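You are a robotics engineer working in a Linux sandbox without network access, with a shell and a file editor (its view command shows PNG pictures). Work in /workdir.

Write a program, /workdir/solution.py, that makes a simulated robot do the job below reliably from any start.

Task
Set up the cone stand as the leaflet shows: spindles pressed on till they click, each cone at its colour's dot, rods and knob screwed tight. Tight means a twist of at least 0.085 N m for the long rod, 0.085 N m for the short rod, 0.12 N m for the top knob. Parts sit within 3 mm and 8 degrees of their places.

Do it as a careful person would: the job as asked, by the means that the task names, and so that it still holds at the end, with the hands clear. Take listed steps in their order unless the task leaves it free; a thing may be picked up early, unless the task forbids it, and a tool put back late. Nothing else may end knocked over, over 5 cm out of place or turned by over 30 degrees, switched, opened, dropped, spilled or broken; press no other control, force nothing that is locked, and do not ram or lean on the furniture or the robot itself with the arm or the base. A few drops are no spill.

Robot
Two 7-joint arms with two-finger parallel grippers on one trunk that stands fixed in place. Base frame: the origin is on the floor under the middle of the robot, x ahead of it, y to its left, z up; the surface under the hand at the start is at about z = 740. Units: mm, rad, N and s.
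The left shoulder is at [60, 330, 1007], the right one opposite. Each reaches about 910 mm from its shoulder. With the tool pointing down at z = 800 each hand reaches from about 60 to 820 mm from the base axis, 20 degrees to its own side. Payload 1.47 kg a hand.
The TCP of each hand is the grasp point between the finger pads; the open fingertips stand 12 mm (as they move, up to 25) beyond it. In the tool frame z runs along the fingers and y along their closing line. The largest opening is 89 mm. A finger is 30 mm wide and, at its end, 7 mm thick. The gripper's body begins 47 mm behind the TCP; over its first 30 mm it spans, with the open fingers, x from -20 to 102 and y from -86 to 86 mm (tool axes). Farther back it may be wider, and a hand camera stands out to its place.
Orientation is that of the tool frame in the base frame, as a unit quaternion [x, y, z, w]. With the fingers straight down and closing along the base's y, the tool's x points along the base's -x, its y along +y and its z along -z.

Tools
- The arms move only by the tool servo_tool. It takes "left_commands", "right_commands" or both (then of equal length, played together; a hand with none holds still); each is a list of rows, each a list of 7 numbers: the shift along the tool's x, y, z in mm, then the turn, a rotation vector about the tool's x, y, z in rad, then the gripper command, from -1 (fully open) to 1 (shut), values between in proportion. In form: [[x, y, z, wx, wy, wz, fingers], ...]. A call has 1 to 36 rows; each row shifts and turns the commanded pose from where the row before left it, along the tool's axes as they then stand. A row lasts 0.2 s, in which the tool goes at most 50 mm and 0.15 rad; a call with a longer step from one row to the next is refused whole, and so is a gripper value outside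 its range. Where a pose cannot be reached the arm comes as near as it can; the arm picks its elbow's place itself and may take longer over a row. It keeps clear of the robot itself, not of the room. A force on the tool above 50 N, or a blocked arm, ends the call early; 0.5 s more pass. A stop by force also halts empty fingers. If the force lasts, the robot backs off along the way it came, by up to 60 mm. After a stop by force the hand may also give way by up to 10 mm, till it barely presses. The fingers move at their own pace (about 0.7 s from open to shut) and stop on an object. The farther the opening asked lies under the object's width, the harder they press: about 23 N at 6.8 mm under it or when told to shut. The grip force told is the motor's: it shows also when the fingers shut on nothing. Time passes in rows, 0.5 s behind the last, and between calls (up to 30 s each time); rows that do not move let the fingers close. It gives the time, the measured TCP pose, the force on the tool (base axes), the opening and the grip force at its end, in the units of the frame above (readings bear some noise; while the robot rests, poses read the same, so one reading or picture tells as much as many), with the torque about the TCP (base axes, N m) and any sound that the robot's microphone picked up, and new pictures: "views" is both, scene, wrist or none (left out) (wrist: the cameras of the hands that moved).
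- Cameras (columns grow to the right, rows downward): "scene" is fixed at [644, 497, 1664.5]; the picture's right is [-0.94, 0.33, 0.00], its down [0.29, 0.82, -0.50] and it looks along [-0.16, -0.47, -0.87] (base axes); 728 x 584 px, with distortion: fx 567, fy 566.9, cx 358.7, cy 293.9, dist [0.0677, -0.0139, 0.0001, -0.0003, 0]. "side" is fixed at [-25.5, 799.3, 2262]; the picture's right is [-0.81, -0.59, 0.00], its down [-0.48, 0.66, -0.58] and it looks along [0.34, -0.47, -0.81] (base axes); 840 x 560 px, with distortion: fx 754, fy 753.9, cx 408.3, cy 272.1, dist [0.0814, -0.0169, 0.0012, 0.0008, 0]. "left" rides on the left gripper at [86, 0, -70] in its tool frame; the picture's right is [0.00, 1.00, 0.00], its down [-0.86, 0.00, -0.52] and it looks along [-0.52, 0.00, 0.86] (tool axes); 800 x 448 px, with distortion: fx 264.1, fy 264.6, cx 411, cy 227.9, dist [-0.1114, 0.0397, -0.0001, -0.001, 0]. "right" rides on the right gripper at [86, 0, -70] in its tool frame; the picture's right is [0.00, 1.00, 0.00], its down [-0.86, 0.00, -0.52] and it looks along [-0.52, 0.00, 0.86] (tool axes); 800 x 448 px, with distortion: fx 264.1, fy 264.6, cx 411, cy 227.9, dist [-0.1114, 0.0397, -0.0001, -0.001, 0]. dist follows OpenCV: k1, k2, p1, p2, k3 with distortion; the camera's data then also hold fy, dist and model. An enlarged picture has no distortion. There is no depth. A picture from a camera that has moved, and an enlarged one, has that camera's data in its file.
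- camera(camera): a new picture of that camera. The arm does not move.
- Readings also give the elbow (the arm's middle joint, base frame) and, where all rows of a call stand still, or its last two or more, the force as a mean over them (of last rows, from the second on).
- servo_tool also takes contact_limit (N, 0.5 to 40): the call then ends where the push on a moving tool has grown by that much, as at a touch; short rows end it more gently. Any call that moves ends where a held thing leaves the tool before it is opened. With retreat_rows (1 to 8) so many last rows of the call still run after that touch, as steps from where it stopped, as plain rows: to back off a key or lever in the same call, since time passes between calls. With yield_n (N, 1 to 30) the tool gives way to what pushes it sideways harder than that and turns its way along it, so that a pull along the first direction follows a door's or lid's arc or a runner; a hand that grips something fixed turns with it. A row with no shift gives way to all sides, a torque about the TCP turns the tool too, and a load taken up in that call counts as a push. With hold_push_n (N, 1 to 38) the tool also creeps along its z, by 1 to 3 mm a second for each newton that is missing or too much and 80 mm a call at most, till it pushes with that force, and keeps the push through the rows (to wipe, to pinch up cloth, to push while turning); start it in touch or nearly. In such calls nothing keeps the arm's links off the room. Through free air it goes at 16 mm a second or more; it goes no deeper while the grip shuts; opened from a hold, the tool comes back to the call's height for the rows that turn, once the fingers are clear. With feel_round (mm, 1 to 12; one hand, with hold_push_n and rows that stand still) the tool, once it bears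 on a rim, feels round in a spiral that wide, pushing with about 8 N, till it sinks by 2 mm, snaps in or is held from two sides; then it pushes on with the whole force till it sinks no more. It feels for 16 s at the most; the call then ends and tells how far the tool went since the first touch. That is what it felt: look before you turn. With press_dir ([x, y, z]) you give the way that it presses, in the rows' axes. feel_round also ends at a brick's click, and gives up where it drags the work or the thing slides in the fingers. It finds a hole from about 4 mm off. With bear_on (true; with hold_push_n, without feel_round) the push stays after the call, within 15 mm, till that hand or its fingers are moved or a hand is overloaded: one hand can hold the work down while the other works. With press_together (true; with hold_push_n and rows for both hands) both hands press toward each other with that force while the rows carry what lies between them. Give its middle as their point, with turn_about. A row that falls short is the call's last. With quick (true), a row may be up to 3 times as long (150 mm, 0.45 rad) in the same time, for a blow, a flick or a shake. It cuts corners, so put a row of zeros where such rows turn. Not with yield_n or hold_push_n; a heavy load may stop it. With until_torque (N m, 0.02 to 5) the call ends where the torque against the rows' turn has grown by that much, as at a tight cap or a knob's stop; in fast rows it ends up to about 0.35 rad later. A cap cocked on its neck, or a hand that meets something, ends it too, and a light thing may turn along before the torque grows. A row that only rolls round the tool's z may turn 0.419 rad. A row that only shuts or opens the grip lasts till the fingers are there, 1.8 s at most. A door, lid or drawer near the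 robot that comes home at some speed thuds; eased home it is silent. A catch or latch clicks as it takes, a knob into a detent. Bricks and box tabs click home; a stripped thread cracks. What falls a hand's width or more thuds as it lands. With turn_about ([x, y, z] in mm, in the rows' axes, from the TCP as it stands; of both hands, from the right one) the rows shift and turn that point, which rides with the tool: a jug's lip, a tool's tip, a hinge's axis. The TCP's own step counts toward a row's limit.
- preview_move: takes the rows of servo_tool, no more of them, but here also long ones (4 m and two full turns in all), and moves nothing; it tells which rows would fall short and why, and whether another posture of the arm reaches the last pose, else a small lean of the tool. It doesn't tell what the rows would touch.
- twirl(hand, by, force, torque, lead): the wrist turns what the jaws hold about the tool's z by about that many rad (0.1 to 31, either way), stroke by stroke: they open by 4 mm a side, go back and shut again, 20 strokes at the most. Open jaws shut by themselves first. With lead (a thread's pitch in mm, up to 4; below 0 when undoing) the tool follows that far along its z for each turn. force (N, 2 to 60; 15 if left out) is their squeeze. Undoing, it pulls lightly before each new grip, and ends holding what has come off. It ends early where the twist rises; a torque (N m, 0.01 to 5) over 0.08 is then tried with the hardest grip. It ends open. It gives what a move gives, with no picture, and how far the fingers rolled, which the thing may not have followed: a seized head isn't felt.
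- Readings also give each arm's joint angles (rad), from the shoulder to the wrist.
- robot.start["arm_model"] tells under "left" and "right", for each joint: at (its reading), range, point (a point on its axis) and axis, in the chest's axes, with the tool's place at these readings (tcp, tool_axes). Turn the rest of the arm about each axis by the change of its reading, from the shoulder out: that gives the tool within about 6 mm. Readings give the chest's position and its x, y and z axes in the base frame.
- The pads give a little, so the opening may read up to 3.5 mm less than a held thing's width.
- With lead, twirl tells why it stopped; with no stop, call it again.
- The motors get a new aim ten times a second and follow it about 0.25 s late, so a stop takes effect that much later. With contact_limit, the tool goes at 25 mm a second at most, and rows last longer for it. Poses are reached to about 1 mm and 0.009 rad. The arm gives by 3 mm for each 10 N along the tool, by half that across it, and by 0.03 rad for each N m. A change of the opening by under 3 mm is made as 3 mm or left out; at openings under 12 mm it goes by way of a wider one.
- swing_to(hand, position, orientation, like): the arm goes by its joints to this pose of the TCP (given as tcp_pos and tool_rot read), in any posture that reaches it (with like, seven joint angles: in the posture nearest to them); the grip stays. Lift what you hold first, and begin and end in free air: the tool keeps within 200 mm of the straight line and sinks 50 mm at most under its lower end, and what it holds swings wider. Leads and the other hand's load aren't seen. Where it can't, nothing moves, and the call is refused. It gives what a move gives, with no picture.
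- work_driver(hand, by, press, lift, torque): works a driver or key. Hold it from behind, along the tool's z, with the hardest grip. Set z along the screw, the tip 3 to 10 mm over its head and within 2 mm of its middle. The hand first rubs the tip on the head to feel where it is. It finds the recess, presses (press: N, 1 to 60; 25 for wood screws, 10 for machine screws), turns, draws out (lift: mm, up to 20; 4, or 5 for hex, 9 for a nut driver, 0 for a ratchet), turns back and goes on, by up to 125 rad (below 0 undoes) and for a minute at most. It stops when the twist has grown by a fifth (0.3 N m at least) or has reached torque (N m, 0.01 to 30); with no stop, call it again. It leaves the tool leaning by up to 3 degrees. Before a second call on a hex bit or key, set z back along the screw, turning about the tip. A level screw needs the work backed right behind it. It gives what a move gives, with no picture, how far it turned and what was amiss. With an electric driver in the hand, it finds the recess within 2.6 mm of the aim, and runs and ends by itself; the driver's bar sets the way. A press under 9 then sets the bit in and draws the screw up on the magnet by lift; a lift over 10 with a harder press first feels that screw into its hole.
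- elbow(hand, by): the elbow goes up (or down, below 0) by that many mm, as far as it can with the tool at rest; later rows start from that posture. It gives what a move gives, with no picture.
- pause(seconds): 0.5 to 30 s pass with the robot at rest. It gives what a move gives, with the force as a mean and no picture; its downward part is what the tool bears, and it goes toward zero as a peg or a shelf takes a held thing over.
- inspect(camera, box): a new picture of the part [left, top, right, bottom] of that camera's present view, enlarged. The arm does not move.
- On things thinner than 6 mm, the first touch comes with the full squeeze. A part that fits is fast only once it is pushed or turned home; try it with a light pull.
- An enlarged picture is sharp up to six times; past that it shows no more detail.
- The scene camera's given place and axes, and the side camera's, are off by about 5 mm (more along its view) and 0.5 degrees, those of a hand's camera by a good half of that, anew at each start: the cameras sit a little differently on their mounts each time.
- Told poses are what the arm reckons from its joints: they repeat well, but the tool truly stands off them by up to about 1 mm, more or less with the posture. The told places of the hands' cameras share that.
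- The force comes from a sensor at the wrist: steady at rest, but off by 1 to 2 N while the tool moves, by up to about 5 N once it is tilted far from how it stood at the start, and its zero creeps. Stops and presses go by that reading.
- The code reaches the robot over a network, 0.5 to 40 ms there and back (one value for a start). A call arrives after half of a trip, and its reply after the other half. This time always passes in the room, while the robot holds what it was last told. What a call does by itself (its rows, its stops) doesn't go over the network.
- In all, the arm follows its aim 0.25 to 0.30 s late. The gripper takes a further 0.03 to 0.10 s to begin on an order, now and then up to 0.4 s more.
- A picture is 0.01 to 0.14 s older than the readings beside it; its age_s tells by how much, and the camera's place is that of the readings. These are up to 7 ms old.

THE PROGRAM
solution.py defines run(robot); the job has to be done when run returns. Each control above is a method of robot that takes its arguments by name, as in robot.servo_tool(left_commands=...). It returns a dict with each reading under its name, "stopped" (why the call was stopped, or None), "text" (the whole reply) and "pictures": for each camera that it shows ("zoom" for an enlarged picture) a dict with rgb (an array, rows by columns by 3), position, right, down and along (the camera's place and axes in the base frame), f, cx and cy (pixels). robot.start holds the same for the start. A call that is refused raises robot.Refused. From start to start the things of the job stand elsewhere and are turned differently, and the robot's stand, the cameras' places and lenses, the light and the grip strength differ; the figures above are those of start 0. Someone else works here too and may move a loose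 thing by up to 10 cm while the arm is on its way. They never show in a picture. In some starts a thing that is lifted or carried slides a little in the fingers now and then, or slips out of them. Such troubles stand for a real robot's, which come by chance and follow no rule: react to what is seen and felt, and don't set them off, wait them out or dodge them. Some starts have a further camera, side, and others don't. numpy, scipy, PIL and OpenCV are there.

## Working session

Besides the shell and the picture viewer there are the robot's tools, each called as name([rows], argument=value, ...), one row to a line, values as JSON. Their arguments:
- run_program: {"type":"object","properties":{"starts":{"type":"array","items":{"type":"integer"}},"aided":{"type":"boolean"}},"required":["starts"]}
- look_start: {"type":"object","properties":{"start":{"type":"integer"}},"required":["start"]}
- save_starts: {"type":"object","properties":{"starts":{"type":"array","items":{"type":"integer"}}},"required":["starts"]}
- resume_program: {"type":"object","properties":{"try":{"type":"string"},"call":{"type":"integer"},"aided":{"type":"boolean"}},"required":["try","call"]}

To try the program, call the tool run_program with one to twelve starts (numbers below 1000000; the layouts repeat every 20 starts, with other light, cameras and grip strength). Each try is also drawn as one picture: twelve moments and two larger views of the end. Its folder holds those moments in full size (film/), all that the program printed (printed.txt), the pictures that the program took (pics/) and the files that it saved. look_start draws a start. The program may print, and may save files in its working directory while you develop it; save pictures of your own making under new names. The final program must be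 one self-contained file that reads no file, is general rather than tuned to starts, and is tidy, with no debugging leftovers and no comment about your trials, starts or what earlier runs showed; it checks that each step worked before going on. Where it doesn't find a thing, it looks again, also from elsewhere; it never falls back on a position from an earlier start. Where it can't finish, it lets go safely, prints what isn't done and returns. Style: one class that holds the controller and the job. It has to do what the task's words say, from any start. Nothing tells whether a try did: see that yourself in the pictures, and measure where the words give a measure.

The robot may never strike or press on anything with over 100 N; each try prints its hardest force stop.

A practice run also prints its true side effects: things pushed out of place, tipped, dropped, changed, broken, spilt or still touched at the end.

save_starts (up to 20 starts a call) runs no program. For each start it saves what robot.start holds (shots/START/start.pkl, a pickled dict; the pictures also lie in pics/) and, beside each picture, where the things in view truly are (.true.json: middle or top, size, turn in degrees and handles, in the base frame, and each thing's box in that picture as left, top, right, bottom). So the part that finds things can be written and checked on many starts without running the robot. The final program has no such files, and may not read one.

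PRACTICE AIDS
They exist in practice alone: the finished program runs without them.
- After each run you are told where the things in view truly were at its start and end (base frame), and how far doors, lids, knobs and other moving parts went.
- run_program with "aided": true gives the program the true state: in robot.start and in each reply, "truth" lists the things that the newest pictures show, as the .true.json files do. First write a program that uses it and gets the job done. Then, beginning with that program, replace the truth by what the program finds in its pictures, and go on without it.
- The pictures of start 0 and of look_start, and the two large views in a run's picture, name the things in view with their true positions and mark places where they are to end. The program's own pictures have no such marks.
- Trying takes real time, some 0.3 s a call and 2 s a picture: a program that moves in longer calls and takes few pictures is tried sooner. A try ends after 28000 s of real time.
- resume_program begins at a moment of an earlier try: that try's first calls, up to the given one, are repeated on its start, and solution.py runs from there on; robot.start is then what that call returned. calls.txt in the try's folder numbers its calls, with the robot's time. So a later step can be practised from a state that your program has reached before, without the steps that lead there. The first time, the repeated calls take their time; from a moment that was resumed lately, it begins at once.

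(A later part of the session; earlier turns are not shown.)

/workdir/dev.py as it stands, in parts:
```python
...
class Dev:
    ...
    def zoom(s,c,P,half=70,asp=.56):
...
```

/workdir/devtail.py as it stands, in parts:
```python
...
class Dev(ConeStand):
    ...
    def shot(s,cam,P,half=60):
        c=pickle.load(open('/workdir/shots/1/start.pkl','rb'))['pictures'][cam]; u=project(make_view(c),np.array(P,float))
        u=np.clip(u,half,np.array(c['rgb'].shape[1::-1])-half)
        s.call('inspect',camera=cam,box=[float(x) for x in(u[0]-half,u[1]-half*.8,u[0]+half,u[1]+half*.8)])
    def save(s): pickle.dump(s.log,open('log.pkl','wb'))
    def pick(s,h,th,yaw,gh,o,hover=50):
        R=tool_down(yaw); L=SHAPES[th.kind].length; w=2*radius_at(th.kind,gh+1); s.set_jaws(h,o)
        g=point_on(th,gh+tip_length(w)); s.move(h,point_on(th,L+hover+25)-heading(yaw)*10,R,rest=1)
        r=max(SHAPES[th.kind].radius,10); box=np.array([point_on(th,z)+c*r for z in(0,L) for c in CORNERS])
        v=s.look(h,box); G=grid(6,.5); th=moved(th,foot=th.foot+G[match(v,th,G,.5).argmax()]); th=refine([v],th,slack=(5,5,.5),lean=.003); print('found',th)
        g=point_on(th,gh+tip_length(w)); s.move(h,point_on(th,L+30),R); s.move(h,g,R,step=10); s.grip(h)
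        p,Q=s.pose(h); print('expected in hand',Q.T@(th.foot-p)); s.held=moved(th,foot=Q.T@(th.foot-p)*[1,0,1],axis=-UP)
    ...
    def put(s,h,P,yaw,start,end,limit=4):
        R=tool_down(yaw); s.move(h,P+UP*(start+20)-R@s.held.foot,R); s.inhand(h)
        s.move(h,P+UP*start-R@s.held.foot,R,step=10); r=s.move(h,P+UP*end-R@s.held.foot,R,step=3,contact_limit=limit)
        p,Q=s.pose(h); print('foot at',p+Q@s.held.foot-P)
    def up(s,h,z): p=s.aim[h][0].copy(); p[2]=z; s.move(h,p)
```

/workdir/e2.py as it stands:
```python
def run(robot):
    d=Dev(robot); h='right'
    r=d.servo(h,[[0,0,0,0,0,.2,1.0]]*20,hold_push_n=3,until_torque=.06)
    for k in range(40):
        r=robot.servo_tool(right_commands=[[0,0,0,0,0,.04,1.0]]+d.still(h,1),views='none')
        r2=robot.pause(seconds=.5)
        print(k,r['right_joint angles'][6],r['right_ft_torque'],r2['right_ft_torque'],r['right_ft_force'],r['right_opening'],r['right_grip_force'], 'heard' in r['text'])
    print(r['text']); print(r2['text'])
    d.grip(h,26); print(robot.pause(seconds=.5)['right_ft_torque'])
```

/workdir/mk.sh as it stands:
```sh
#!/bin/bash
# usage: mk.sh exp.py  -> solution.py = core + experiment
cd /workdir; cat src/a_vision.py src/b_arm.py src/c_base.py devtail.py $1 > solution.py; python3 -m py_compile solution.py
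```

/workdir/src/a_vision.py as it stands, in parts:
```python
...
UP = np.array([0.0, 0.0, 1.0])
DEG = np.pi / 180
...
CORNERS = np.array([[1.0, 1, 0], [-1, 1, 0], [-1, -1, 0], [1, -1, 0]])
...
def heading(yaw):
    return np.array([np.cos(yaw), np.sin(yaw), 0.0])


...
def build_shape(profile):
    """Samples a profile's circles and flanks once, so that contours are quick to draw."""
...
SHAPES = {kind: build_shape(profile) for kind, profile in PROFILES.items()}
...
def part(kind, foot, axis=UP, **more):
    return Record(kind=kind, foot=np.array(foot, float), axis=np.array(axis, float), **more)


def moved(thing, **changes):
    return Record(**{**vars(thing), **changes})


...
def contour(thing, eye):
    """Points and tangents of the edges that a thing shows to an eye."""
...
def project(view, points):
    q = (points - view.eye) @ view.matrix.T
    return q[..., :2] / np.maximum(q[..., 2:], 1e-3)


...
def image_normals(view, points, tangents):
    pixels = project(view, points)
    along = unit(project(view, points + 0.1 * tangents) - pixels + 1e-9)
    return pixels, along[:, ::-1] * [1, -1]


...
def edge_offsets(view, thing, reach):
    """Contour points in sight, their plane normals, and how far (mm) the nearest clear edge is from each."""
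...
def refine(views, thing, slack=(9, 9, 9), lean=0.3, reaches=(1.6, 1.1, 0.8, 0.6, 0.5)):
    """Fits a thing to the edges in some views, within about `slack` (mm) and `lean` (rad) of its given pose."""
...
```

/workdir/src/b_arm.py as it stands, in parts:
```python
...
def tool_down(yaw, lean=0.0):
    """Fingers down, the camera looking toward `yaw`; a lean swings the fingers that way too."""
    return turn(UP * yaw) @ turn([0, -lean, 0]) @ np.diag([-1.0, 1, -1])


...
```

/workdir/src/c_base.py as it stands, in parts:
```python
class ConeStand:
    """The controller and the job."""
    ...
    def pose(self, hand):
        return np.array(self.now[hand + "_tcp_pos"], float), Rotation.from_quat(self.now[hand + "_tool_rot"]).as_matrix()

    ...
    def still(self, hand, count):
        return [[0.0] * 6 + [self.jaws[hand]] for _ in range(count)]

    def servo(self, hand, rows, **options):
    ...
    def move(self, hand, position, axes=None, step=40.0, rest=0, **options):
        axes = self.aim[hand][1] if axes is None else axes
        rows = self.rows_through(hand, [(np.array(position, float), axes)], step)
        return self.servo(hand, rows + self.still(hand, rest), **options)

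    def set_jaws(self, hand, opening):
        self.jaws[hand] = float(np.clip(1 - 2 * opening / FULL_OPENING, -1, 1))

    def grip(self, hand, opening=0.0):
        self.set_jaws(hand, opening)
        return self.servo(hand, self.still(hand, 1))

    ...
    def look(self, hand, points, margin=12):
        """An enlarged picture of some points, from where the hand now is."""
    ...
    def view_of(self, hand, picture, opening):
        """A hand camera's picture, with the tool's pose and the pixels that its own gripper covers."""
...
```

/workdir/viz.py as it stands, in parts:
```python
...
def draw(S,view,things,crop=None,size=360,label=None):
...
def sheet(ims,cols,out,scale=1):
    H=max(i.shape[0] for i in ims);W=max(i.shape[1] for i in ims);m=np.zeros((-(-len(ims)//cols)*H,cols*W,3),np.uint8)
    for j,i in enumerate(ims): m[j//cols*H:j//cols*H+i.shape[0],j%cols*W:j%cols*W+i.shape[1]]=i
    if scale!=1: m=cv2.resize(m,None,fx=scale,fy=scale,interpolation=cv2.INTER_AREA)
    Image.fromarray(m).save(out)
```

```bash
cd /workdir; cat runs/012_start1/printed.txt | cut -c1-200 | head -70
```

```text
1 servo r [504.2, -32.4, 841.5] F [0.4, -0.1, 0.1] T [0.02, 0.04, 0.0] o 29.6 0.0 t 229.4 rt 0.3
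2 servo r [504.1, -32.1, 930.2] F [0.4, -0.1, 0.0] T [0.02, 0.05, 0.0] o 29.6 0.1 t 230.6 rt 0.3
3 servo r [324.7, -243.4, 909.4] F [0.7, 0.0, -0.1] T [0.01, 0.09, 0.0] o 35.6 0.0 t 232.8 rt 0.5
found namespace(kind='short rod', foot=array([ 330.58, -235.69,  745.9 ]), axis=array([ 0., -0.,  1.]), score=0.9909090995788574)
5 servo r [330.2, -235.9, 864.5] F [0.4, 0.0, 0.4] T [0.0, 0.05, 0.0] o 35.6 0.0 t 233.9 rt 0.4
6 servo r [330.0, -235.8, 809.4] F [0.5, -0.3, 0.2] T [0.04, 0.07, 0.0] o 35.6 0.0 t 235.6 rt 0.4
7 servo r [330.0, -235.7, 809.4] F [0.5, 0.0, 0.3] T [0.04, 0.09, 0.0] o 17.6 28.1 t 236.6 rt 0.4
expected in hand [-0.32 -0.21 63.5 ]
8 servo r [330.0, -235.8, 959.7] F [0.9, -0.1, -0.6] T [0.01, 0.11, 0.0] o 17.6 27.9 t 238.0 rt 0.7
9 servo r [478.8, -61.2, 949.4] F [0.4, 0.0, -0.2] T [0.01, 0.04, 0.0] o 17.6 27.8 t 245.8 rt 3.0
10 servo r [504.4, -32.1, 947.3] F [0.1, -0.1, -0.6] T [0.04, 0.0, 0.0] o 17.6 28.2 t 247.6 rt 0.7
in hand [-3.23 -0.43 65.4 ] [ -0.9    0.08 -57.29] 1.0
12 servo r [504.0, -32.4, 926.0] F [0.4, -0.2, -0.4] T [0.03, 0.04, 0.01] o 17.6 27.9 t 248.8 rt 0.5
13 servo r [503.2, -32.6, 918.4] F [0.0, -0.2, 0.2] T [0.02, 0.06, 0.02] o 17.6 28.1 t 250.3 rt 0.7 stopped in row 5 (right hand): the force on the tool changed by as much as was asked; the commanded 
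foot at [-0.39 -0.45  6.1 ]
[2.667, -0.691, -1.813, 1.813, -0.714, 1.234, -2.592]
14 servo r [504.0, -33.1, 917.8] F [0.4, -1.0, 3.3] T [-0.13, 0.06, 0.02] o 17.6 27.7 t 253.9 rt 2.4
j7 2.314 sank 0.6000000000000227
15 servo r [503.5, -32.0, 916.8] F [0.7, 0.3, -0.2] T [-0.03, 0.09, 0.0] o 26.4 0.0 t 254.8 rt 0.5
16 servo r [503.6, -32.1, 917.1] F [0.3, 0.1, 0.0] T [0.0, 0.04, 0.0] o 26.4 0.1 t 258.0 rt 0.7
17 servo r [503.7, -32.3, 916.8] F [0.4, 0.0, -0.1] T [0.0, 0.04, 0.0] o 26.4 0.1 t 258.8 rt 0.2
18 servo r [503.7, -32.3, 916.9] F [0.2, 0.2, 0.0] T [0.01, 0.03, 0.01] o 17.6 27.6 t 259.8 rt 0.4
19 servo r [504.0, -32.5, 916.3] F [0.2, 0.3, 3.6] T [-0.03, 0.05, 0.02] o 17.6 27.8 t 264.2 rt 2.9
j7 2.412 sank 0.6000000000000227
20 servo r [504.1, -32.6, 915.4] F [0.3, 0.4, 0.1] T [-0.06, 0.04, 0.0] o 26.4 0.2 t 265.2 rt 0.3
21 servo r [503.8, -31.5, 915.8] F [0.7, -0.6, -0.5] T [0.1, 0.07, 0.0] o 26.4 0.1 t 268.4 rt 0.7
22 servo r [503.8, -32.1, 915.0] F [0.7, 0.1, -0.2] T [0.0, 0.08, 0.0] o 26.4 0.1 t 269.1 rt 0.4
23 servo r [503.8, -32.1, 915.1] F [0.7, -0.1, 0.0] T [-0.01, 0.07, 0.0] o 17.9 27.7 t 270.1 rt 0.4
24 servo r [504.3, -32.3, 914.6] F [0.7, 0.9, 1.6] T [0.01, 0.06, -0.01] o 17.9 27.6 t 276.0 rt 3.4 stopped in row 13 (right hand): the torque grew by the amount asked; the commanded pose is now the m
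j7 2.037 sank 0.5
25 servo r [504.3, -32.3, 914.6] F [0.9, 0.1, 0.3] T [0.02, 0.1, 0.01] o 17.9 28.2 t 277.0 rt 0.5
j7 2.079 0.009734056341383102
26 servo r [504.3, -32.3, 914.6] F [0.6, 0.2, -0.2] T [-0.02, 0.07, 0.02] o 17.9 27.6 t 277.9 rt 0.5
j7 2.126 0.019887189363282855
27 servo r [504.3, -32.3, 914.6] F [0.5, 0.2, 0.0] T [-0.02, 0.07, 0.01] o 17.9 28.2 t 278.9 rt 0.5
j7 2.173 0.00988472253482382
28 servo r [504.3, -32.3, 914.6] F [0.3, 0.4, -0.1] T [-0.05, 0.04, 0.02] o 17.9 28.3 t 279.9 rt 0.5
j7 2.215 0.01986965651162768
29 servo r [504.3, -32.3, 914.6] F [0.7, 0.1, 0.0] T [0.0, 0.09, 0.01] o 17.9 28.0 t 280.9 rt 0.5
j7 2.262 0.009886438383826267
30 servo r [504.3, -32.3, 914.6] F [0.6, 0.1, -0.1] T [0.0, 0.1, 0.01] o 17.9 27.8 t 281.8 rt 0.5
j7 2.323 0.0098699931306938
31 servo r [504.3, -32.3, 914.6] F [0.6, 0.0, 0.1] T [0.0, 0.09, 0.02] o 17.9 28.0 t 282.8 rt 0.5
j7 2.37 0.01974566131659083
32 servo r [504.2, -32.3, 914.6] F [0.6, 0.2, 0.0] T [-0.02, 0.08, 0.01] o 17.9 27.6 t 283.8 rt 0.7
j7 2.414 0.009772040991785828
33 servo r [504.2, -32.3, 914.6] F [0.7, 0.5, 0.0] T [-0.06, 0.09, 0.01] o 17.9 27.8 t 284.8 rt 0.5
j7 2.461 0.009744885506567921
34 servo r [504.2, -32.3, 914.6] F [0.5, 0.1, 0.0] T [0.0, 0.06, 0.01] o 17.9 27.7 t 285.7 rt 0.5
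j7 2.506 0.009830305454181877
35 servo r [504.2, -32.3, 914.6] F [0.6, 0.3, 0.2] T [0.0, 0.08, 0.01] o 17.9 27.8 t 286.7 rt 0.5
j7 2.553 0.009773855918717836
36 servo r [504.2, -32.3, 914.6] F [0.7, 0.3, -0.1] T [-0.01, 0.1, 0.01] o 17.9 27.5 t 287.7 rt 0.4
j7 2.597 0.009884165099214245
37 servo r [504.2, -32.3, 914.6] F [0.9, 0.0, 0.2] T [0.01, 0.1, 0.01] o 17.9 27.4 t 288.6 rt 0.5
j7 2.646 0.00971559560493229
38 servo r [504.1, -32.3, 914.6] F [0.8, 0.0, 0.3] T [-0.01, 0.09, 0.02] o 17.9 27.7 t 289.6 rt 0.5
j7 2.691 0.019750740202438624
39 servo r [504.1, -32.3, 914.5] F [0.8, 0.5, 0.5] T [-0.05, 0.12, 0.02] o 17.9 27.7 t 290.6 rt 0.5
j7 2.74 0.019684868508550273
40 servo r [504.1, -32.3, 914.5] F [0.4, 0.3, 0.3] T [-0.01, 0.07, 0.01] o 17.9 27.5 t 291.6 rt 0.5
j7 2.784 0.009809620451791162
41 servo r [504.2, -32.3, 914.5] F [0.7, 0.2, 0.3] T [-0.03, 0.09, 0.0] o 26.4 0.0 t 292.6 rt 0.3
42 servo r [504.6, -32.2, 1010.4] F [0.8, -0.1, 0.1] T [0.02, 0.1, 0.0] o 26.4 0.1 t 293.7 rt 0.3
44 servo r [480.7, -199.1, 1010.1] F [0.6, 0.3, 0.4] T [-0.04, 0.08, 0.0] o 26.4 0.1 t 296.1 rt 0.5
45 servo r [523.8, -209.9, 915.3] F [0.7, 0.3, 0.3] T [-0.03, 0.09, 0.0] o 58.4 0.1 t 299.9 rt 0.8
found namespace(kind='cone', foot=array([ 512.82, -209.48,  746.06]), axis=array([-0.,  0.,  1.]), score=0.9204786419868469)
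47 servo r [512.6, -209.5, 870.5] F [0.5, 0.2, 0.4] T [-0.01, 0.07, 0.0] o 58.4 0.0 t 301.0 rt 0.3
48 servo r [512.5, -209.0, 830.5] F [0.8, 0.4, 0.3] T [-0.05, 0.1, 0.0] o 58.4 0.1 t 302.4 rt 0.3
49 servo r [512.6, -209.0, 830.5] F [0.6, 0.3, 0.4] T [-0.05, 0.07, 0.01] o 38.0 27.8 t 304.1 rt 0.8
```

```bash
cd /workdir; cat > e3.py <<'E'
def twist(d,h): return -(d.pose(h)[1][:,2]@np.array(d.now[h+'_ft_torque']))
def screw(d,h,c,o,target):
    j7=lambda: d.now[h+'_joint angles'][6]
    sank=0;turned=0
    for k in range(12):
        n=int((2.6-j7())/.4)
        z=d.pose(h)[0][2]; j=j7()
        r=d.servo(h,[[0,0,0,0,0,.4,1.0]]*n,hold_push_n=3,until_torque=.06)
        sank+=z-d.pose(h)[0][2]; turned+=j7()-j
        print('j7',j7(),'sank',z-d.pose(h)[0][2],sank,turned)
        if r['stopped']:
            ts=[]
            while j7()<3 and not(len(ts)>3 and max(ts[-2:])<.035):
                d.servo(h,[[0,0,0,0,0,.06,1.0]]+d.still(h,1)); ts.append(twist(d,h)); print('j7',j7(),ts[-1])
                if ts[-1]>target: d.grip(h,o); return
        z=d.pose(h)[0][2]+.3
        d.set_jaws(h,o); d.servo(h,d.still(h,1)); n=int((j7()+2.9)/.4)
        p,R=d.aim[h]; rows=[[0,0,0,0,0,-.4,d.jaws[h]]]*n; d.servo(h,rows)
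        d.move(h,np.r_[c[:2],z]); d.grip(h)
def run(robot):
    d=Dev(robot); h='right'; c=d.plate.foot
    screw(d,h,c,27,.12); d.up(h,1030)
    for yaw in(90,180,0):
        d.move(h,c+UP*270-heading(yaw*DEG)*60,tool_down(yaw*DEG),rest=2); v=d.look(h,[c,c+UP*190])
    d.move(h,[480,-200,1030],tool_down(90*DEG))
    d.pick(h,part('ring',[394,-414,746]),90*DEG,6,40); d.up(h,1000)
    d.put(h,c+UP*158,90*DEG,29,-2); d.grip(h,34); d.up(h,1030); d.shot('scene',c+UP*158)
    K=np.array([320.5,-276,746])
    for yaw,lean in((180,0),(180,25),(90,0),(270,0)):
        d.move(h,K+UP*(100 if lean==0 else 70)-heading(yaw*DEG)*(10 if lean==0 else 60),tool_down(yaw*DEG,lean*DEG),rest=2); d.look(h,[K+q*18+UP*z for q in CORNERS for z in(0,20)])
    d.pick(h,part('knob',K),180*DEG,2.5,46); d.up(h,1000)
    d.put(h,c+UP*176,30*DEG,11,-2); 
    screw(d,h,c,38,.15); d.up(h,1030)
    for yaw in(90,180):
        d.move(h,c+UP*270-heading(yaw*DEG)*60,tool_down(yaw*DEG),rest=2); v=d.look(h,[c+UP*150,c+UP*200],40)
    d.save()
E
./mk.sh e3.py
```

```text
(no output)
```

resume_program(try="012_start1", call=168, aided=true)

```text
start 1: the program crashed; ended at 277 s after 0 calls; force stops 0; side effects: cone top rod is still touched; picture: runs/013_start1/film.png
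truly, at the start (base frame, mm): cone stand base middle [504.0, -31.0, 752.0], turned -93.0 degrees; cone pad middle [354.0, 370.0, 750.0], turned -90.0 degrees; cone holder middle [446.0, 389.0, 763.0], turned -126.0 degrees; yellow thread cone middle [534.0, -363.0, 793.0], turned -82.0 degrees; cone pad middle [354.0, 292.0, 750.0], turned -90.0 degrees; cone holder middle [598.0, 275.0, 757.0], turned -140.0 degrees; red thread cone middle [514.0, -209.0, 793.0], turned -82.0 degrees; cone pad middle [336.0, 207.0, 750.0], turned 85.0 degrees; cone holder middle [611.0, 187.0, 757.0], turned 45.0 degrees; green thread cone middle [545.0, -441.0, 793.0], turned -82.0 degrees; cone pad middle [354.0, 136.0, 750.0], turned -90.0 degrees; cone holder middle [445.0, 153.0, 763.0], turned 100.0 degrees; blue thread cone middle [524.0, -286.0, 793.0], turned -82.0 degrees; thread guide ring middle [395.0, -413.0, 755.0], turned -82.0 degrees; cone spindle middle [521.0, 375.0, 752.0], turned 1.0 degrees; cone spindle middle [492.0, 322.0, 752.0], turned 109.0 degrees
truly, at the end (base frame, mm): cone stand base middle [504.0, -32.0, 752.0], turned -93.0 degrees; cone pad middle [354.0, 370.0, 750.0], turned -90.0 degrees; cone holder middle [446.0, 389.0, 763.0], turned -126.0 degrees; yellow thread cone middle [534.0, -363.0, 793.0], turned -82.0 degrees; cone pad middle [453.0, -78.0, 758.0], turned -90.0 degrees; cone holder middle [598.0, 275.0, 757.0], turned -140.0 degrees; red thread cone middle [514.0, -209.0, 793.0], turned -82.0 degrees; cone pad middle [336.0, 207.0, 750.0], turned 85.0 degrees; cone holder middle [611.0, 187.0, 757.0], turned 45.0 degrees; cone pad middle [354.0, 136.0, 750.0], turned -90.0 degrees; cone holder middle [452.0, -78.0,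 783.0], turned 100.0 degrees; blue thread cone middle [524.0, -286.0, 793.0], turned -82.0 degrees; thread guide ring middle [395.0, -413.0, 755.0], turned -82.0 degrees; cone spindle middle [521.0, 375.0, 752.0], turned 0.0 degrees; cone spindle middle [492.0, 322.0, 752.0], turned 109.0 degrees; cone spindle middle [452.0, -78.0, 783.0], turned -149.0 degrees
Traceback (most recent call last):
  File "solution.py", line 577, in run
    screw(d,h,c,27,.12); d.up(h,1030)
    ~~~~~^^^^^^^^^^^^^^
  File "solution.py", line 563, in screw
    r=d.servo(h,[[0,0,0,0,0,.4,1.0]]*n,hold_push_n=3,until_torque=.06)
  File "solution.py", line 450, in servo
    return reply
           ^^^^^
UnboundLocalError: cannot access local variable 'reply' where it is not associated with a value
```

```bash
cd /workdir; grep -E "^j7|foot at|in hand|found|heard" runs/013_start1/printed.txt | cut -c1-200; ls runs/013_start1/pics/*.png
```

```text
ls: cannot access 'runs/013_start1/pics/*.png': No such file or directory
```

```bash
cd /workdir; sed -i 's|n=int((2.6-j7())/.4)|n=max(1,int((2.6-j7())/.4))|' e3.py; ./mk.sh e3.py
```

```text
(no output)
```

resume_program(try="012_start1", call=168, aided=true)

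```text
start 1: the program ran to its end; ended at 493 s after 119 calls; force stops 0; side effects: none; picture: runs/014_start1/film.png
truly, at the start (base frame, mm): cone stand base middle [504.0, -31.0, 752.0], turned -93.0 degrees; cone pad middle [354.0, 370.0, 750.0], turned -90.0 degrees; cone holder middle [446.0, 389.0, 763.0], turned -126.0 degrees; yellow thread cone middle [534.0, -363.0, 793.0], turned -82.0 degrees; cone pad middle [354.0, 292.0, 750.0], turned -90.0 degrees; cone holder middle [598.0, 275.0, 757.0], turned -140.0 degrees; red thread cone middle [514.0, -209.0, 793.0], turned -82.0 degrees; cone pad middle [336.0, 207.0, 750.0], turned 85.0 degrees; cone holder middle [611.0, 187.0, 757.0], turned 45.0 degrees; green thread cone middle [545.0, -441.0, 793.0], turned -82.0 degrees; cone pad middle [354.0, 136.0, 750.0], turned -90.0 degrees; cone holder middle [445.0, 153.0, 763.0], turned 100.0 degrees; blue thread cone middle [524.0, -286.0, 793.0], turned -82.0 degrees; thread guide ring middle [395.0, -413.0, 755.0], turned -82.0 degrees; cone spindle middle [521.0, 375.0, 752.0], turned 1.0 degrees; cone spindle middle [492.0, 322.0, 752.0], turned 109.0 degrees
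truly, at the end (base frame, mm): cone stand base middle [504.0, -32.0, 752.0], turned -93.0 degrees; cone pad middle [354.0, 370.0, 750.0], turned -90.0 degrees; cone holder middle [446.0, 389.0, 763.0], turned -126.0 degrees; yellow thread cone middle [534.0, -363.0, 793.0], turned -82.0 degrees; cone pad middle [453.0, -78.0, 758.0], turned -90.0 degrees; cone holder middle [598.0, 275.0, 757.0], turned -140.0 degrees; red thread cone middle [514.0, -209.0, 793.0], turned -82.0 degrees; cone pad middle [336.0, 207.0, 750.0], turned 85.0 degrees; cone holder middle [611.0, 187.0, 757.0], turned 45.0 degrees; green thread cone middle [545.0, -441.0, 793.0], turned -82.0 degrees; cone pad middle [354.0, 136.0, 750.0], turned -90.0 degrees; cone holder middle [452.0, -78.0, 783.0], turned 100.0 degrees; blue thread cone middle [524.0, -286.0, 793.0], turned -82.0 degrees; thread guide ring middle [503.0, -31.0, 920.0], turned -89.0 degrees; cone spindle middle [521.0, 375.0, 752.0], turned 0.0 degrees; cone spindle middle [492.0, 322.0, 752.0], turned 109.0 degrees
.5] F [1.0, -0.3, 0.2] T [0.04, 0.13, 0.02] o 37.6 0.1 t 460.0 rt 0.7
98 servo r [503.5, -32.3, 955.1] F [0.7, 0.2, 0.4] T [-0.03, 0.08, 0.01] o 37.6 0.0 t 462.9 rt 0.7
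99 servo r [503.3, -32.5, 955.0] F [0.7, 0.1, 0.4] T [-0.02, 0.08, 0.01] o 37.6 0.1 t 463.7 rt 0.3
100 servo r [503.3, -32.5, 955.1] F [0.8, 0.1, 0.6] T [-0.03, 0.08, 0.01] o 27.6 27.5 t 464.9 rt 0.6
101 servo r [503.7, -32.8, 954.6] F [2.5, 1.4, 2.2] T [0.04, 0.11, 0.02] o 27.6 27.8 t 469.1 rt 3.7
j7 1.99 sank 0.5 2.8999999999998636 30.763
102 servo r [503.2, -32.2, 952.9] F [1.0, -0.1, 0.2] T [0.01, 0.13, 0.01] o 38.4 0.0 t 470.1 rt 0.6
103 servo r [503.4, -31.8, 953.0] F [0.8, -0.1, -0.1] T [0.02, 0.09, 0.0] o 38.4 0.1 t 473.2 rt 0.7
104 servo r [503.4, -31.9, 953.0] F [0.8, -0.1, -0.1] T [0.02, 0.09, 0.01] o 38.4 0.1 t 473.9 rt 0.2
105 servo r [503.5, -32.0, 953.1] F [0.9, -0.4, 0.2] T [0.01, 0.09, 0.01] o 27.2 27.9 t 474.9 rt 0.6
106 servo r [504.0, -32.5, 952.7] F [1.5, 0.7, 1.4] T [0.05, 0.07, -0.06] o 27.2 27.5 t 478.6 rt 3.3 stopped in row 11 (right hand): the torque grew by the amount asked; the commanded pose is now the measured one
j7 1.312 sank 0.39999999999997726 3.299999999999841 34.477000000000004
107 servo r [504.0, -32.4, 952.7] F [1.3, 0.4, 0.3] T [-0.01, 0.1, 0.08] o 27.2 28.0 t 479.6 rt 0.6
j7 1.36 0.07968067352927943
108 servo r [504.1, -32.4, 952.7] F [0.9, 0.3, 0.1] T [0.02, 0.1, 0.09] o 27.2 27.9 t 480.5 rt 0.6
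j7 1.414 0.08980659458464835
109 servo r [504.1, -32.4, 952.7] F [1.1, 0.2, 0.2] T [0.0, 0.14, 0.11] o 27.2 27.8 t 481.5 rt 0.6
j7 1.468 0.10973061864683134
110 servo r [504.1, -32.3, 952.7] F [1.0, 0.2, 0.1] T [-0.06, 0.1, 0.14] o 27.2 27.8 t 482.5 rt 0.6
j7 1.524 0.14002046716708624
111 servo r [504.1, -32.3, 952.7] F [0.7, -0.1, 0.3] T [-0.01, 0.1, 0.13] o 27.2 28.2 t 483.4 rt 0.7
j7 1.58 0.12990301357809908
112 servo r [504.1, -32.3, 952.7] F [0.9, -0.1, 0.2] T [0.02, 0.11, 0.13] o 27.2 28.0 t 484.4 rt 0.6
j7 1.634 0.13004180609525676
113 servo r [504.1, -32.3, 952.7] F [1.1, 0.3, 0.0] T [-0.06, 0.14, 0.15] o 27.2 27.9 t 485.4 rt 0.6
j7 1.688 0.15021884234816302
114 servo r [504.1, -32.3, 952.7] F [0.9, 0.1, -0.1] T [0.0, 0.12, 0.01] o 38.0 0.0 t 486.4 rt 0.4
115 servo r [504.1, -32.2, 1030.0] F [0.8, 0.0, 0.0] T [-0.01, 0.09, 0.01] o 38.0 0.1 t 487.3 rt 0.3
116 servo r [504.0, -92.5, 1023.5] F [0.7, 0.1, 0.2] T [-0.01, 0.1, 0.01] o 38.0 0.1 t 489.5 rt 0.6
118 servo r [563.9, -31.7, 1023.9] F [1.0, 0.0, 0.3] T [0.01, 0.12, 0.01] o 38.0 0.1 t 492.7 rt 0.7
```

```bash
cd /workdir; grep -E "^j7|foot at|in hand|found|heard" runs/014_start1/printed.txt | cut -c1-200; ls runs/014_start1/pics/*.png
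```

```text
j7 2.787 sank 0.0 0.0 0.375
j7 2.051 sank 0.39999999999997726 0.39999999999997726 4.807
j7 2.042 sank 0.599999999999909 0.9999999999998863 9.23
j7 2.044 sank 0.39999999999997726 1.3999999999998636 13.656
j7 2.051 sank 0.5 1.8999999999998636 18.082
j7 -0.339 sank 0.20000000000004547 2.099999999999909 20.12
j7 -0.291 0.11969373568449375
j7 -0.237 0.10974437470381339
j7 -0.185 0.07992908603220944
j7 -0.127 0.13985144865566634
found namespace(kind='ring', foot=array([ 394.53, -414.45,  746.08]), axis=array([ 0., -0.,  1.]), score=0.9746775031089783)
expected in hand [-0.76  0.25 31.42]
in hand [-2.08 -0.39 31.36] [  1.72  -0.19 -57.27] 0.674079954624176
foot at [ 0.18  0.12 -0.12]
found namespace(kind='knob', foot=array([ 320.75, -275.2 ,  745.99]), axis=array([-0.,  0.,  1.]), score=0.7652592062950134)
expected in hand [ 0.05  0.14 27.71]
in hand [-6.26  0.05 31.16] [ -0.4    0.18 -57.3 ] 0.9006505608558655
foot at [0.97 0.4  4.99]
j7 1.991 sank 0.2999999999999545 0.2999999999999545 4.393000000000001
j7 1.993 sank 0.10000000000002274 0.39999999999997726 8.789000000000001
j7 1.99 sank 0.2999999999999545 0.6999999999999318 13.177000000000001
j7 1.993 sank 0.5 1.1999999999999318 17.572000000000003
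j7 2.002 sank 0.6999999999999318 1.8999999999998636 21.972
j7 1.991 sank 0.5 2.3999999999998636 26.368000000000002
j7 1.99 sank 0.5 2.8999999999998636 30.763
j7 1.312 sank 0.39999999999997726 3.299999999999841 34.477000000000004
j7 1.36 0.07968067352927943
j7 1.414 0.08980659458464835
j7 1.468 0.10973061864683134
j7 1.524 0.14002046716708624
j7 1.58 0.12990301357809908
j7 1.634 0.13004180609525676
j7 1.688 0.15021884234816302
runs/014_start1/pics/246_zoom.png
runs/014_start1/pics/249_zoom.png
runs/014_start1/pics/251_zoom.png
runs/014_start1/pics/254_zoom.png
runs/014_start1/pics/261_zoom.png
runs/014_start1/pics/266_zoom.png
runs/014_start1/pics/268_zoom.png
runs/014_start1/pics/270_zoom.png
runs/014_start1/pics/273_zoom.png
runs/014_start1/pics/275_zoom.png
runs/014_start1/pics/277_zoom.png
runs/014_start1/pics/283_zoom.png
runs/014_start1/pics/336_zoom.png
runs/014_start1/pics/338_zoom.png
```

```bash
cd /workdir; python3 -c "
import viz,glob,numpy as np
from PIL import Image
ims=[np.array(Image.open(f).convert('RGB'))[:448] for f in sorted(glob.glob('runs/014_start1/pics/*zoom.png'))]
viz.sheet(ims,3,'pics/a.png',0.62)"
```

```text
(no output)
```

View /workdir/pics/a.png

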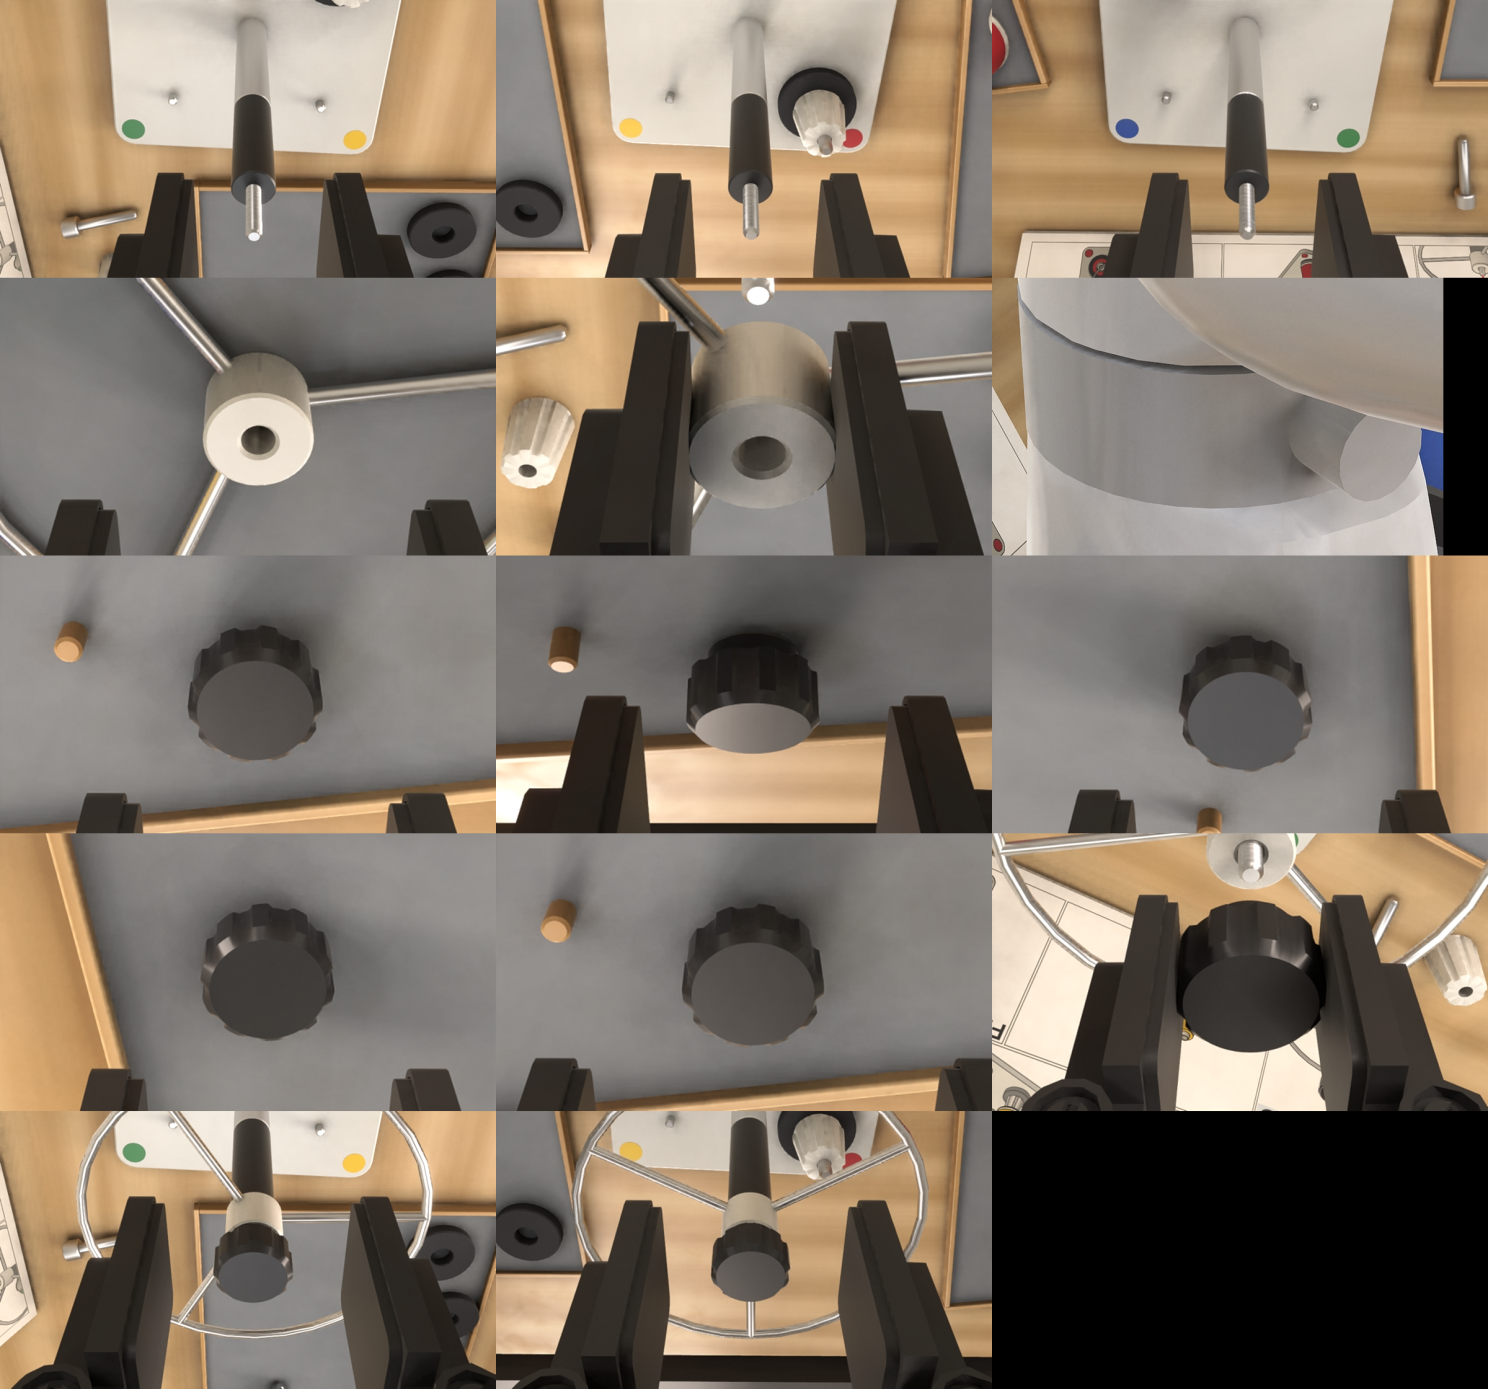

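```bash
cd /workdir; cat > lib.py <<'E'
import types,pickle,numpy as np,glob
np.set_printoptions(precision=2,suppress=True,linewidth=200)
def load(extra=''):
    S=types.ModuleType('S'); exec(compile(''.join(open(f).read() for f in sorted(glob.glob('/workdir/src/*.py')))+extra,'src','exec'),S.__dict__); return S
def views(S,run,fix=None):
    c=S.ConeStand.__new__(S.ConeStand)
    if fix is None:
        X,D=pickle.load(open('/workdir/cal1.pkl','rb')); fix={h:X[h]*[1,1,1,.01,.01,.01] for h in X}
    c.fix=fix
    return [c.view_of(*e) for e in pickle.load(open(f'/workdir/runs/{run}/log.pkl','rb'))]
E
cat > t4.py <<'E'
import lib,viz,numpy as np
from scipy.optimize import least_squares
S=lib.load(); V=lib.views(S,'014_start1')
def fit(kind,prof,p0,foot,vs,free=(0,1)):
    p=np.r_[np.array(foot,float),p0]; p00=p.copy()
    def th(p): S.SHAPES[kind]=S.build_shape(prof(*p[3:])); return S.part(kind,p[:3])
    for reach in(2,1.5,1,.7,.5,.5):
        t=th(p); obs=[]
        for v in vs:
            pts,pl,off,cl,_=S.edge_offsets(v,t,reach); obs.append((v,S.project(v,pts+pl*off[:,None])[cl>.25],cl[cl>.25]))
        def res(q):
            t=th(q); out=[]
            for v,uv,cl in obs:
                P,T=S.contour(t,v.eye); px,n=S.image_normals(v,P,T); d=uv[:,None]-px; j=(d**2).sum(2).argmin(1)
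                out.append(abs((d[np.arange(len(j)),j]*n[j]).sum(1))*np.linalg.norm(t.foot-v.eye)/v.f*cl)
            return np.r_[np.concatenate(out),(q-p00)*.1,[(q[i]-p00[i])*30 for i in range(3) if i not in free]]
        r=least_squares(res,p,loss='soft_l1',f_scale=.2,diff_step=None,x_scale=1,max_nfev=15); p=r.x
    print(kind,p,np.median(r.fun)); return th(p)
k=fit('knob',lambda rn,hn,r,h,rt,c,cb:[(3,5,0),(3,0,0),(rn,0,0),(rn,hn,0),(r-cb,hn,0),(r,hn+cb,0),(r,h-c,1),(rt,h,1),(0,h,0)],[10,6,14.2,20,12.2,2,1.],[320.5,-275.5,746],V[5:10])
ims=[viz.draw(S,v,[k],1.3) for v in V[5:10]]
l=fit('short rod',lambda r,h,L:[(3,8,0),(3,0,0),(r-.6,0,0),(r,.6,1),(r,h-.5,0),(r-.5,h,0),(3,h,1),(3,L-1.2,0),(1.9,L,1),(0,L,0)],[9,63,89],[503.6,-32,848.8],V[0:3],(0,1,2))
ims+=[viz.draw(S,v,[l],1.1) for v in V[0:3]]
g=fit('ring',lambda r,h,b:[(3.4,9,0),(3.4,0,1),(r-.6,0,0),(r,.6,0),(r,h-.6,1),(r-.6,h,0),(b,h,1),(3.4,h-1,0),(3.4,9,0)],[11,18,4.3],[394.5,-414.4,746],V[3:4]+lib.views(S,'012_start1')[5:6])
ims+=[viz.draw(S,v,[g],.3) for v in V[3:4]]
p=[*k.foot]; k2=S.refine(V[-2:],S.moved(k,foot=np.array([503.6,-32,929.8])),lean=.01); print(k2)
ims+=[viz.draw(S,v,[k2],1.8) for v in V[-2:]]
viz.sheet(ims,4,'pics/a.png')
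E
OMP_NUM_THREADS=1 python3 t4.py
```

```text
knob [ 321.4  -275.2   746.      9.55    6.31   13.98   18.06   12.13    2.24    0.  ] 0.16298083697360022
short rod [503.66 -31.85 849.04   8.9   62.55  89.18] 0.12026751226684286
ring [ 394.64 -414.19  746.     11.06   18.14    4.13] 0.11462031806733035
namespace(kind='knob', foot=array([503.68, -31.82, 929.34]), axis=array([ 0., -0.,  1.]), score=0.7625423669815063)
```

View /workdir/pics/a.png

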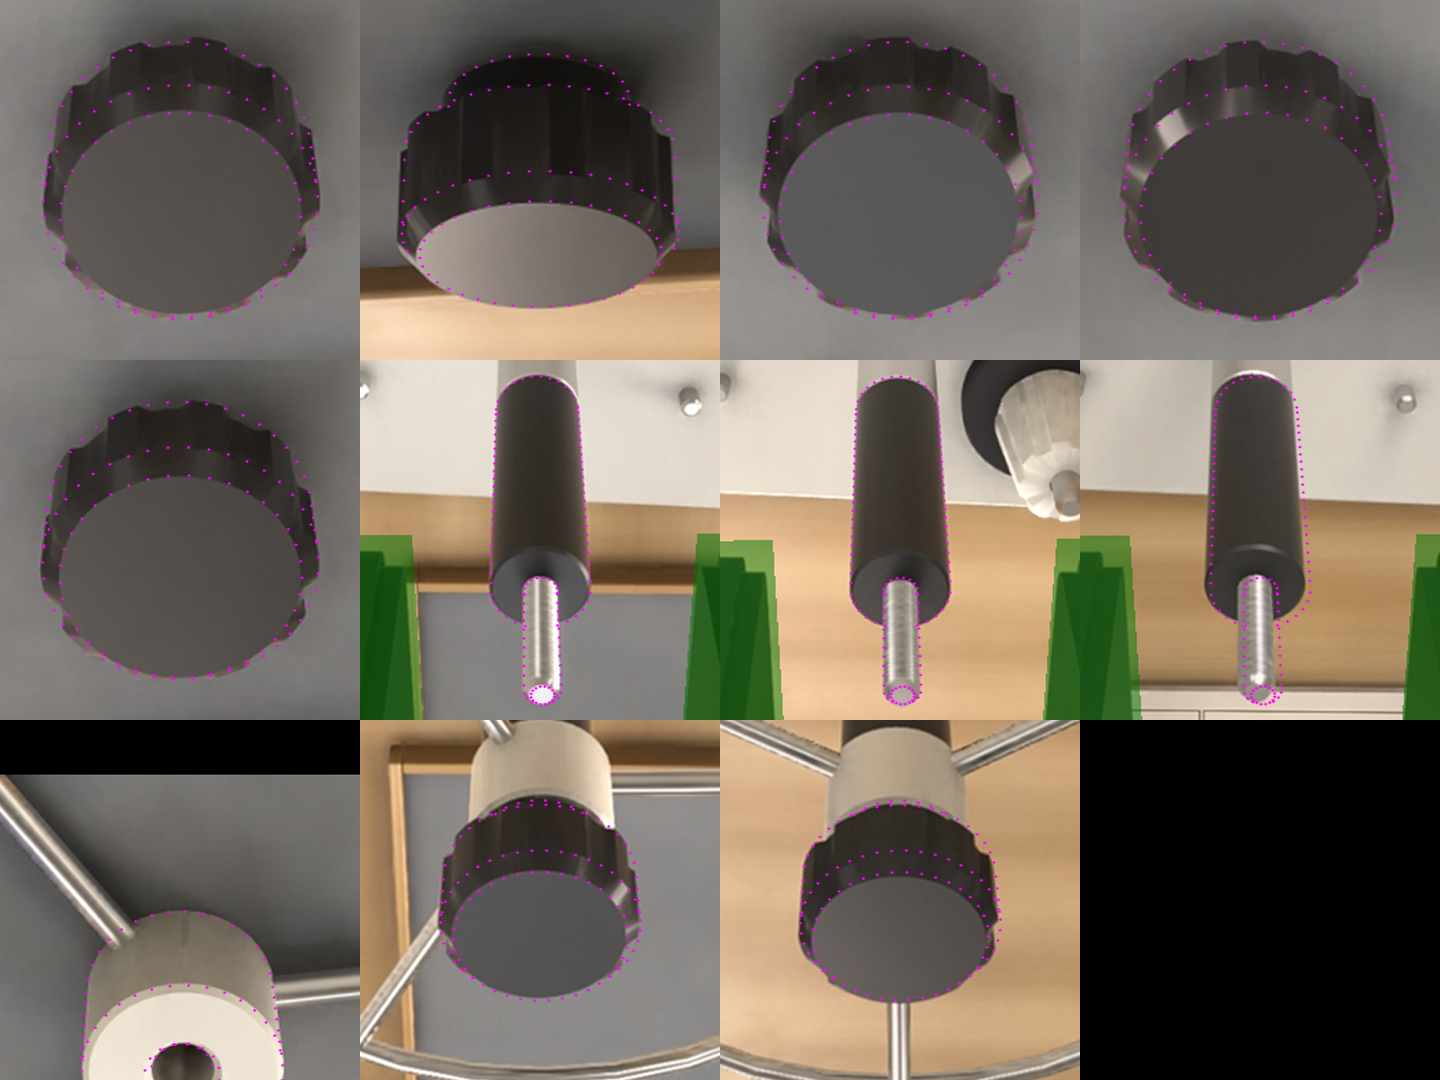

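```bash
cd /workdir; python3 -c "
import viz,glob,json,numpy as np
from PIL import Image
for n in range(20):
    fs=glob.glob(f'shots/{n}/pics/*.true.json'); b=None
    for f in fs:
        t=json.load(open(f)); t=t if isinstance(t,list) else t.get('things',t)
        for e in t:
            if 'base' in e['name']: b=e
    c=np.array(b['middle'][:2]); 
    print(n,c,'L',round(np.hypot(*(c-[60,330]))),'R',round(np.hypot(*(c-[60,-330]))),'L-blue',round(np.hypot(*(c+[49,-49]-[60,330]))),'R-green',round(np.hypot(*(c+[49,49]-[60,-330]))))
ims=[np.array(Image.open(glob.glob(f'shots/{n}/pics/*left.png')[0]).convert('RGB'))[::-1,::-1] for n in range(20)]
viz.sheet(ims,4,'pics/a.png',0.5)"
```

```text
Traceback (most recent call last):
  File "<string>", line 10, in <module>
    c=np.array(b['middle'][:2]);
               ~^^^^^^^^^^
KeyError: 'middle'
```

```bash
cd /workdir; head -c 900 shots/3/pics/000_left.true.json; ls shots/3/pics
```

```text
{"time_s": 0.0, "things": [{"name": "cone stand base", "centre": [603.0, 76.0, 752.0], "size": [180.0, 180.0, 24.0], "yaw": -89.0, "tilt": 0, "foot_top_z": [740.0, 764.0], "box": [176, 191, 326, 298]}, {"name": "cone pad", "centre": [445.0, 471.0, 750.0], "size": [52.0, 52.0, 9.0], "yaw": -90.0, "tilt": 0, "foot_top_z": [746.0, 755.0], "box": [527, 118, 575, 166]}, {"name": "cone holder", "centre": [508.0, 456.0, 763.0], "size": [34.0, 34.0, 34.0], "yaw": 23.0, "tilt": 0, "foot_top_z": [746.0, 780.0], "box": [514, 178, 547, 211]}, {"name": "yellow thread cone", "centre": [576.0, -260.0, 793.0], "size": [50.0, 50.0, 94.0], "yaw": -98.0, "tilt": 0, "foot_top_z": [746.0, 840.0], "box": [-227, 217, 48, 299]}, {"name": "cone pad", "centre": [445.0, 393.0, 750.0], "size": [52.0, 52.0, 9.0], "yaw": -90.0, "tilt": 0, "foot_top_z": [746.0, 755.0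], "box": [462, 116, 509, 164]}, {"name": "cone hold000_left.json
000_left.png
000_left.true.json
000_right.json
000_right.png
000_right.true.json
000_scene.json
000_scene.png
000_scene.true.json
000_side.json
000_side.png
000_side.true.json
```

```bash
cd /workdir; cat >> lib.py <<'E'
import json
def truth(n):
    out={}
    for f in glob.glob(f'/workdir/shots/{n%20}/pics/*.true.json'):
        for e in json.load(open(f))['things']: out[(e['name'],tuple(e['centre']))]=e
    return list(out.values())
E
python3 -c "
import viz,glob,json,lib,numpy as np
from PIL import Image
print({(e['name'],tuple(e['size'])) for n in range(20) for e in lib.truth(n)})
for n in range(20):
    b=[e for e in lib.truth(n) if 'base' in e['name']][0]
    c=np.array(b['centre'][:2]); 
    print(n,c,'L',round(np.hypot(*(c-[60,330]))),'R',round(np.hypot(*(c-[60,-330]))),'L-blue',round(np.hypot(*(c+[49,-49]-[60,330]))),'R-green',round(np.hypot(*(c+[49,49]-[60,-330]))))
ims=[np.array(Image.open(glob.glob(f'shots/{n}/pics/*left.png')[0]).convert('RGB'))[::-1,::-1] for n in range(20)]
viz.sheet(ims,4,'pics/a.png',0.5)"
```

```text
{('thread guide ring', (141.0, 141.0, 18.0)), ('cone spindle', (16.0, 16.0, 58.0)), ('cone holder', (34.0, 34.0, 34.0)), ('cone stand base', (180.0, 180.0, 24.0)), ('yellow thread cone', (50.0, 50.0, 94.0)), ('cone pad', (52.0, 52.0, 9.0)), ('green thread cone', (50.0, 50.0, 94.0)), ('blue thread cone', (50.0, 50.0, 94.0)), ('red thread cone', (50.0, 50.0, 94.0))}
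0 [599. -34.] L 650 R 615 L-blue 719 R-green 682
1 [504. -31.] L 572 R 535 L-blue 641 R-green 603
2 [597. -41.] L 653 R 610 L-blue 721 R-green 676
3 [603.  76.] L 599 R 678 L-blue 665 R-green 747
4 [507.  65.] L 520 R 597 L-blue 587 R-green 666
5 [508.   6.] L 553 R 560 L-blue 621 R-green 629
6 [606. -35.] L 657 R 621 L-blue 725 R-green 687
7 [ 607. -135.] L 718 R 581 L-blue 787 R-green 644
8 [ 596. -135.] L 710 R 570 L-blue 779 R-green 634
9 [507.  15.] L 547 R 565 L-blue 615 R-green 633
10 [560.  10.] L 594 R 605 L-blue 661 R-green 673
11 [507. -35.] L 577 R 536 L-blue 646 R-green 604
12 [659. -87.] L 730 R 646 L-blue 798 R-green 711
13 [499.  16.] L 540 R 559 L-blue 608 R-green 628
14 [ 498. -125.] L 632 R 484 L-blue 701 R-green 549
15 [598. -41.] L 654 R 611 L-blue 722 R-green 677
16 [551. -30.] L 609 R 575 L-blue 677 R-green 643
17 [607.  15.] L 631 R 647 L-blue 698 R-green 714
18 [503.  62.] L 518 R 592 L-blue 585 R-green 661
19 [556. -77.] L 642 R 557 L-blue 711 R-green 623
```

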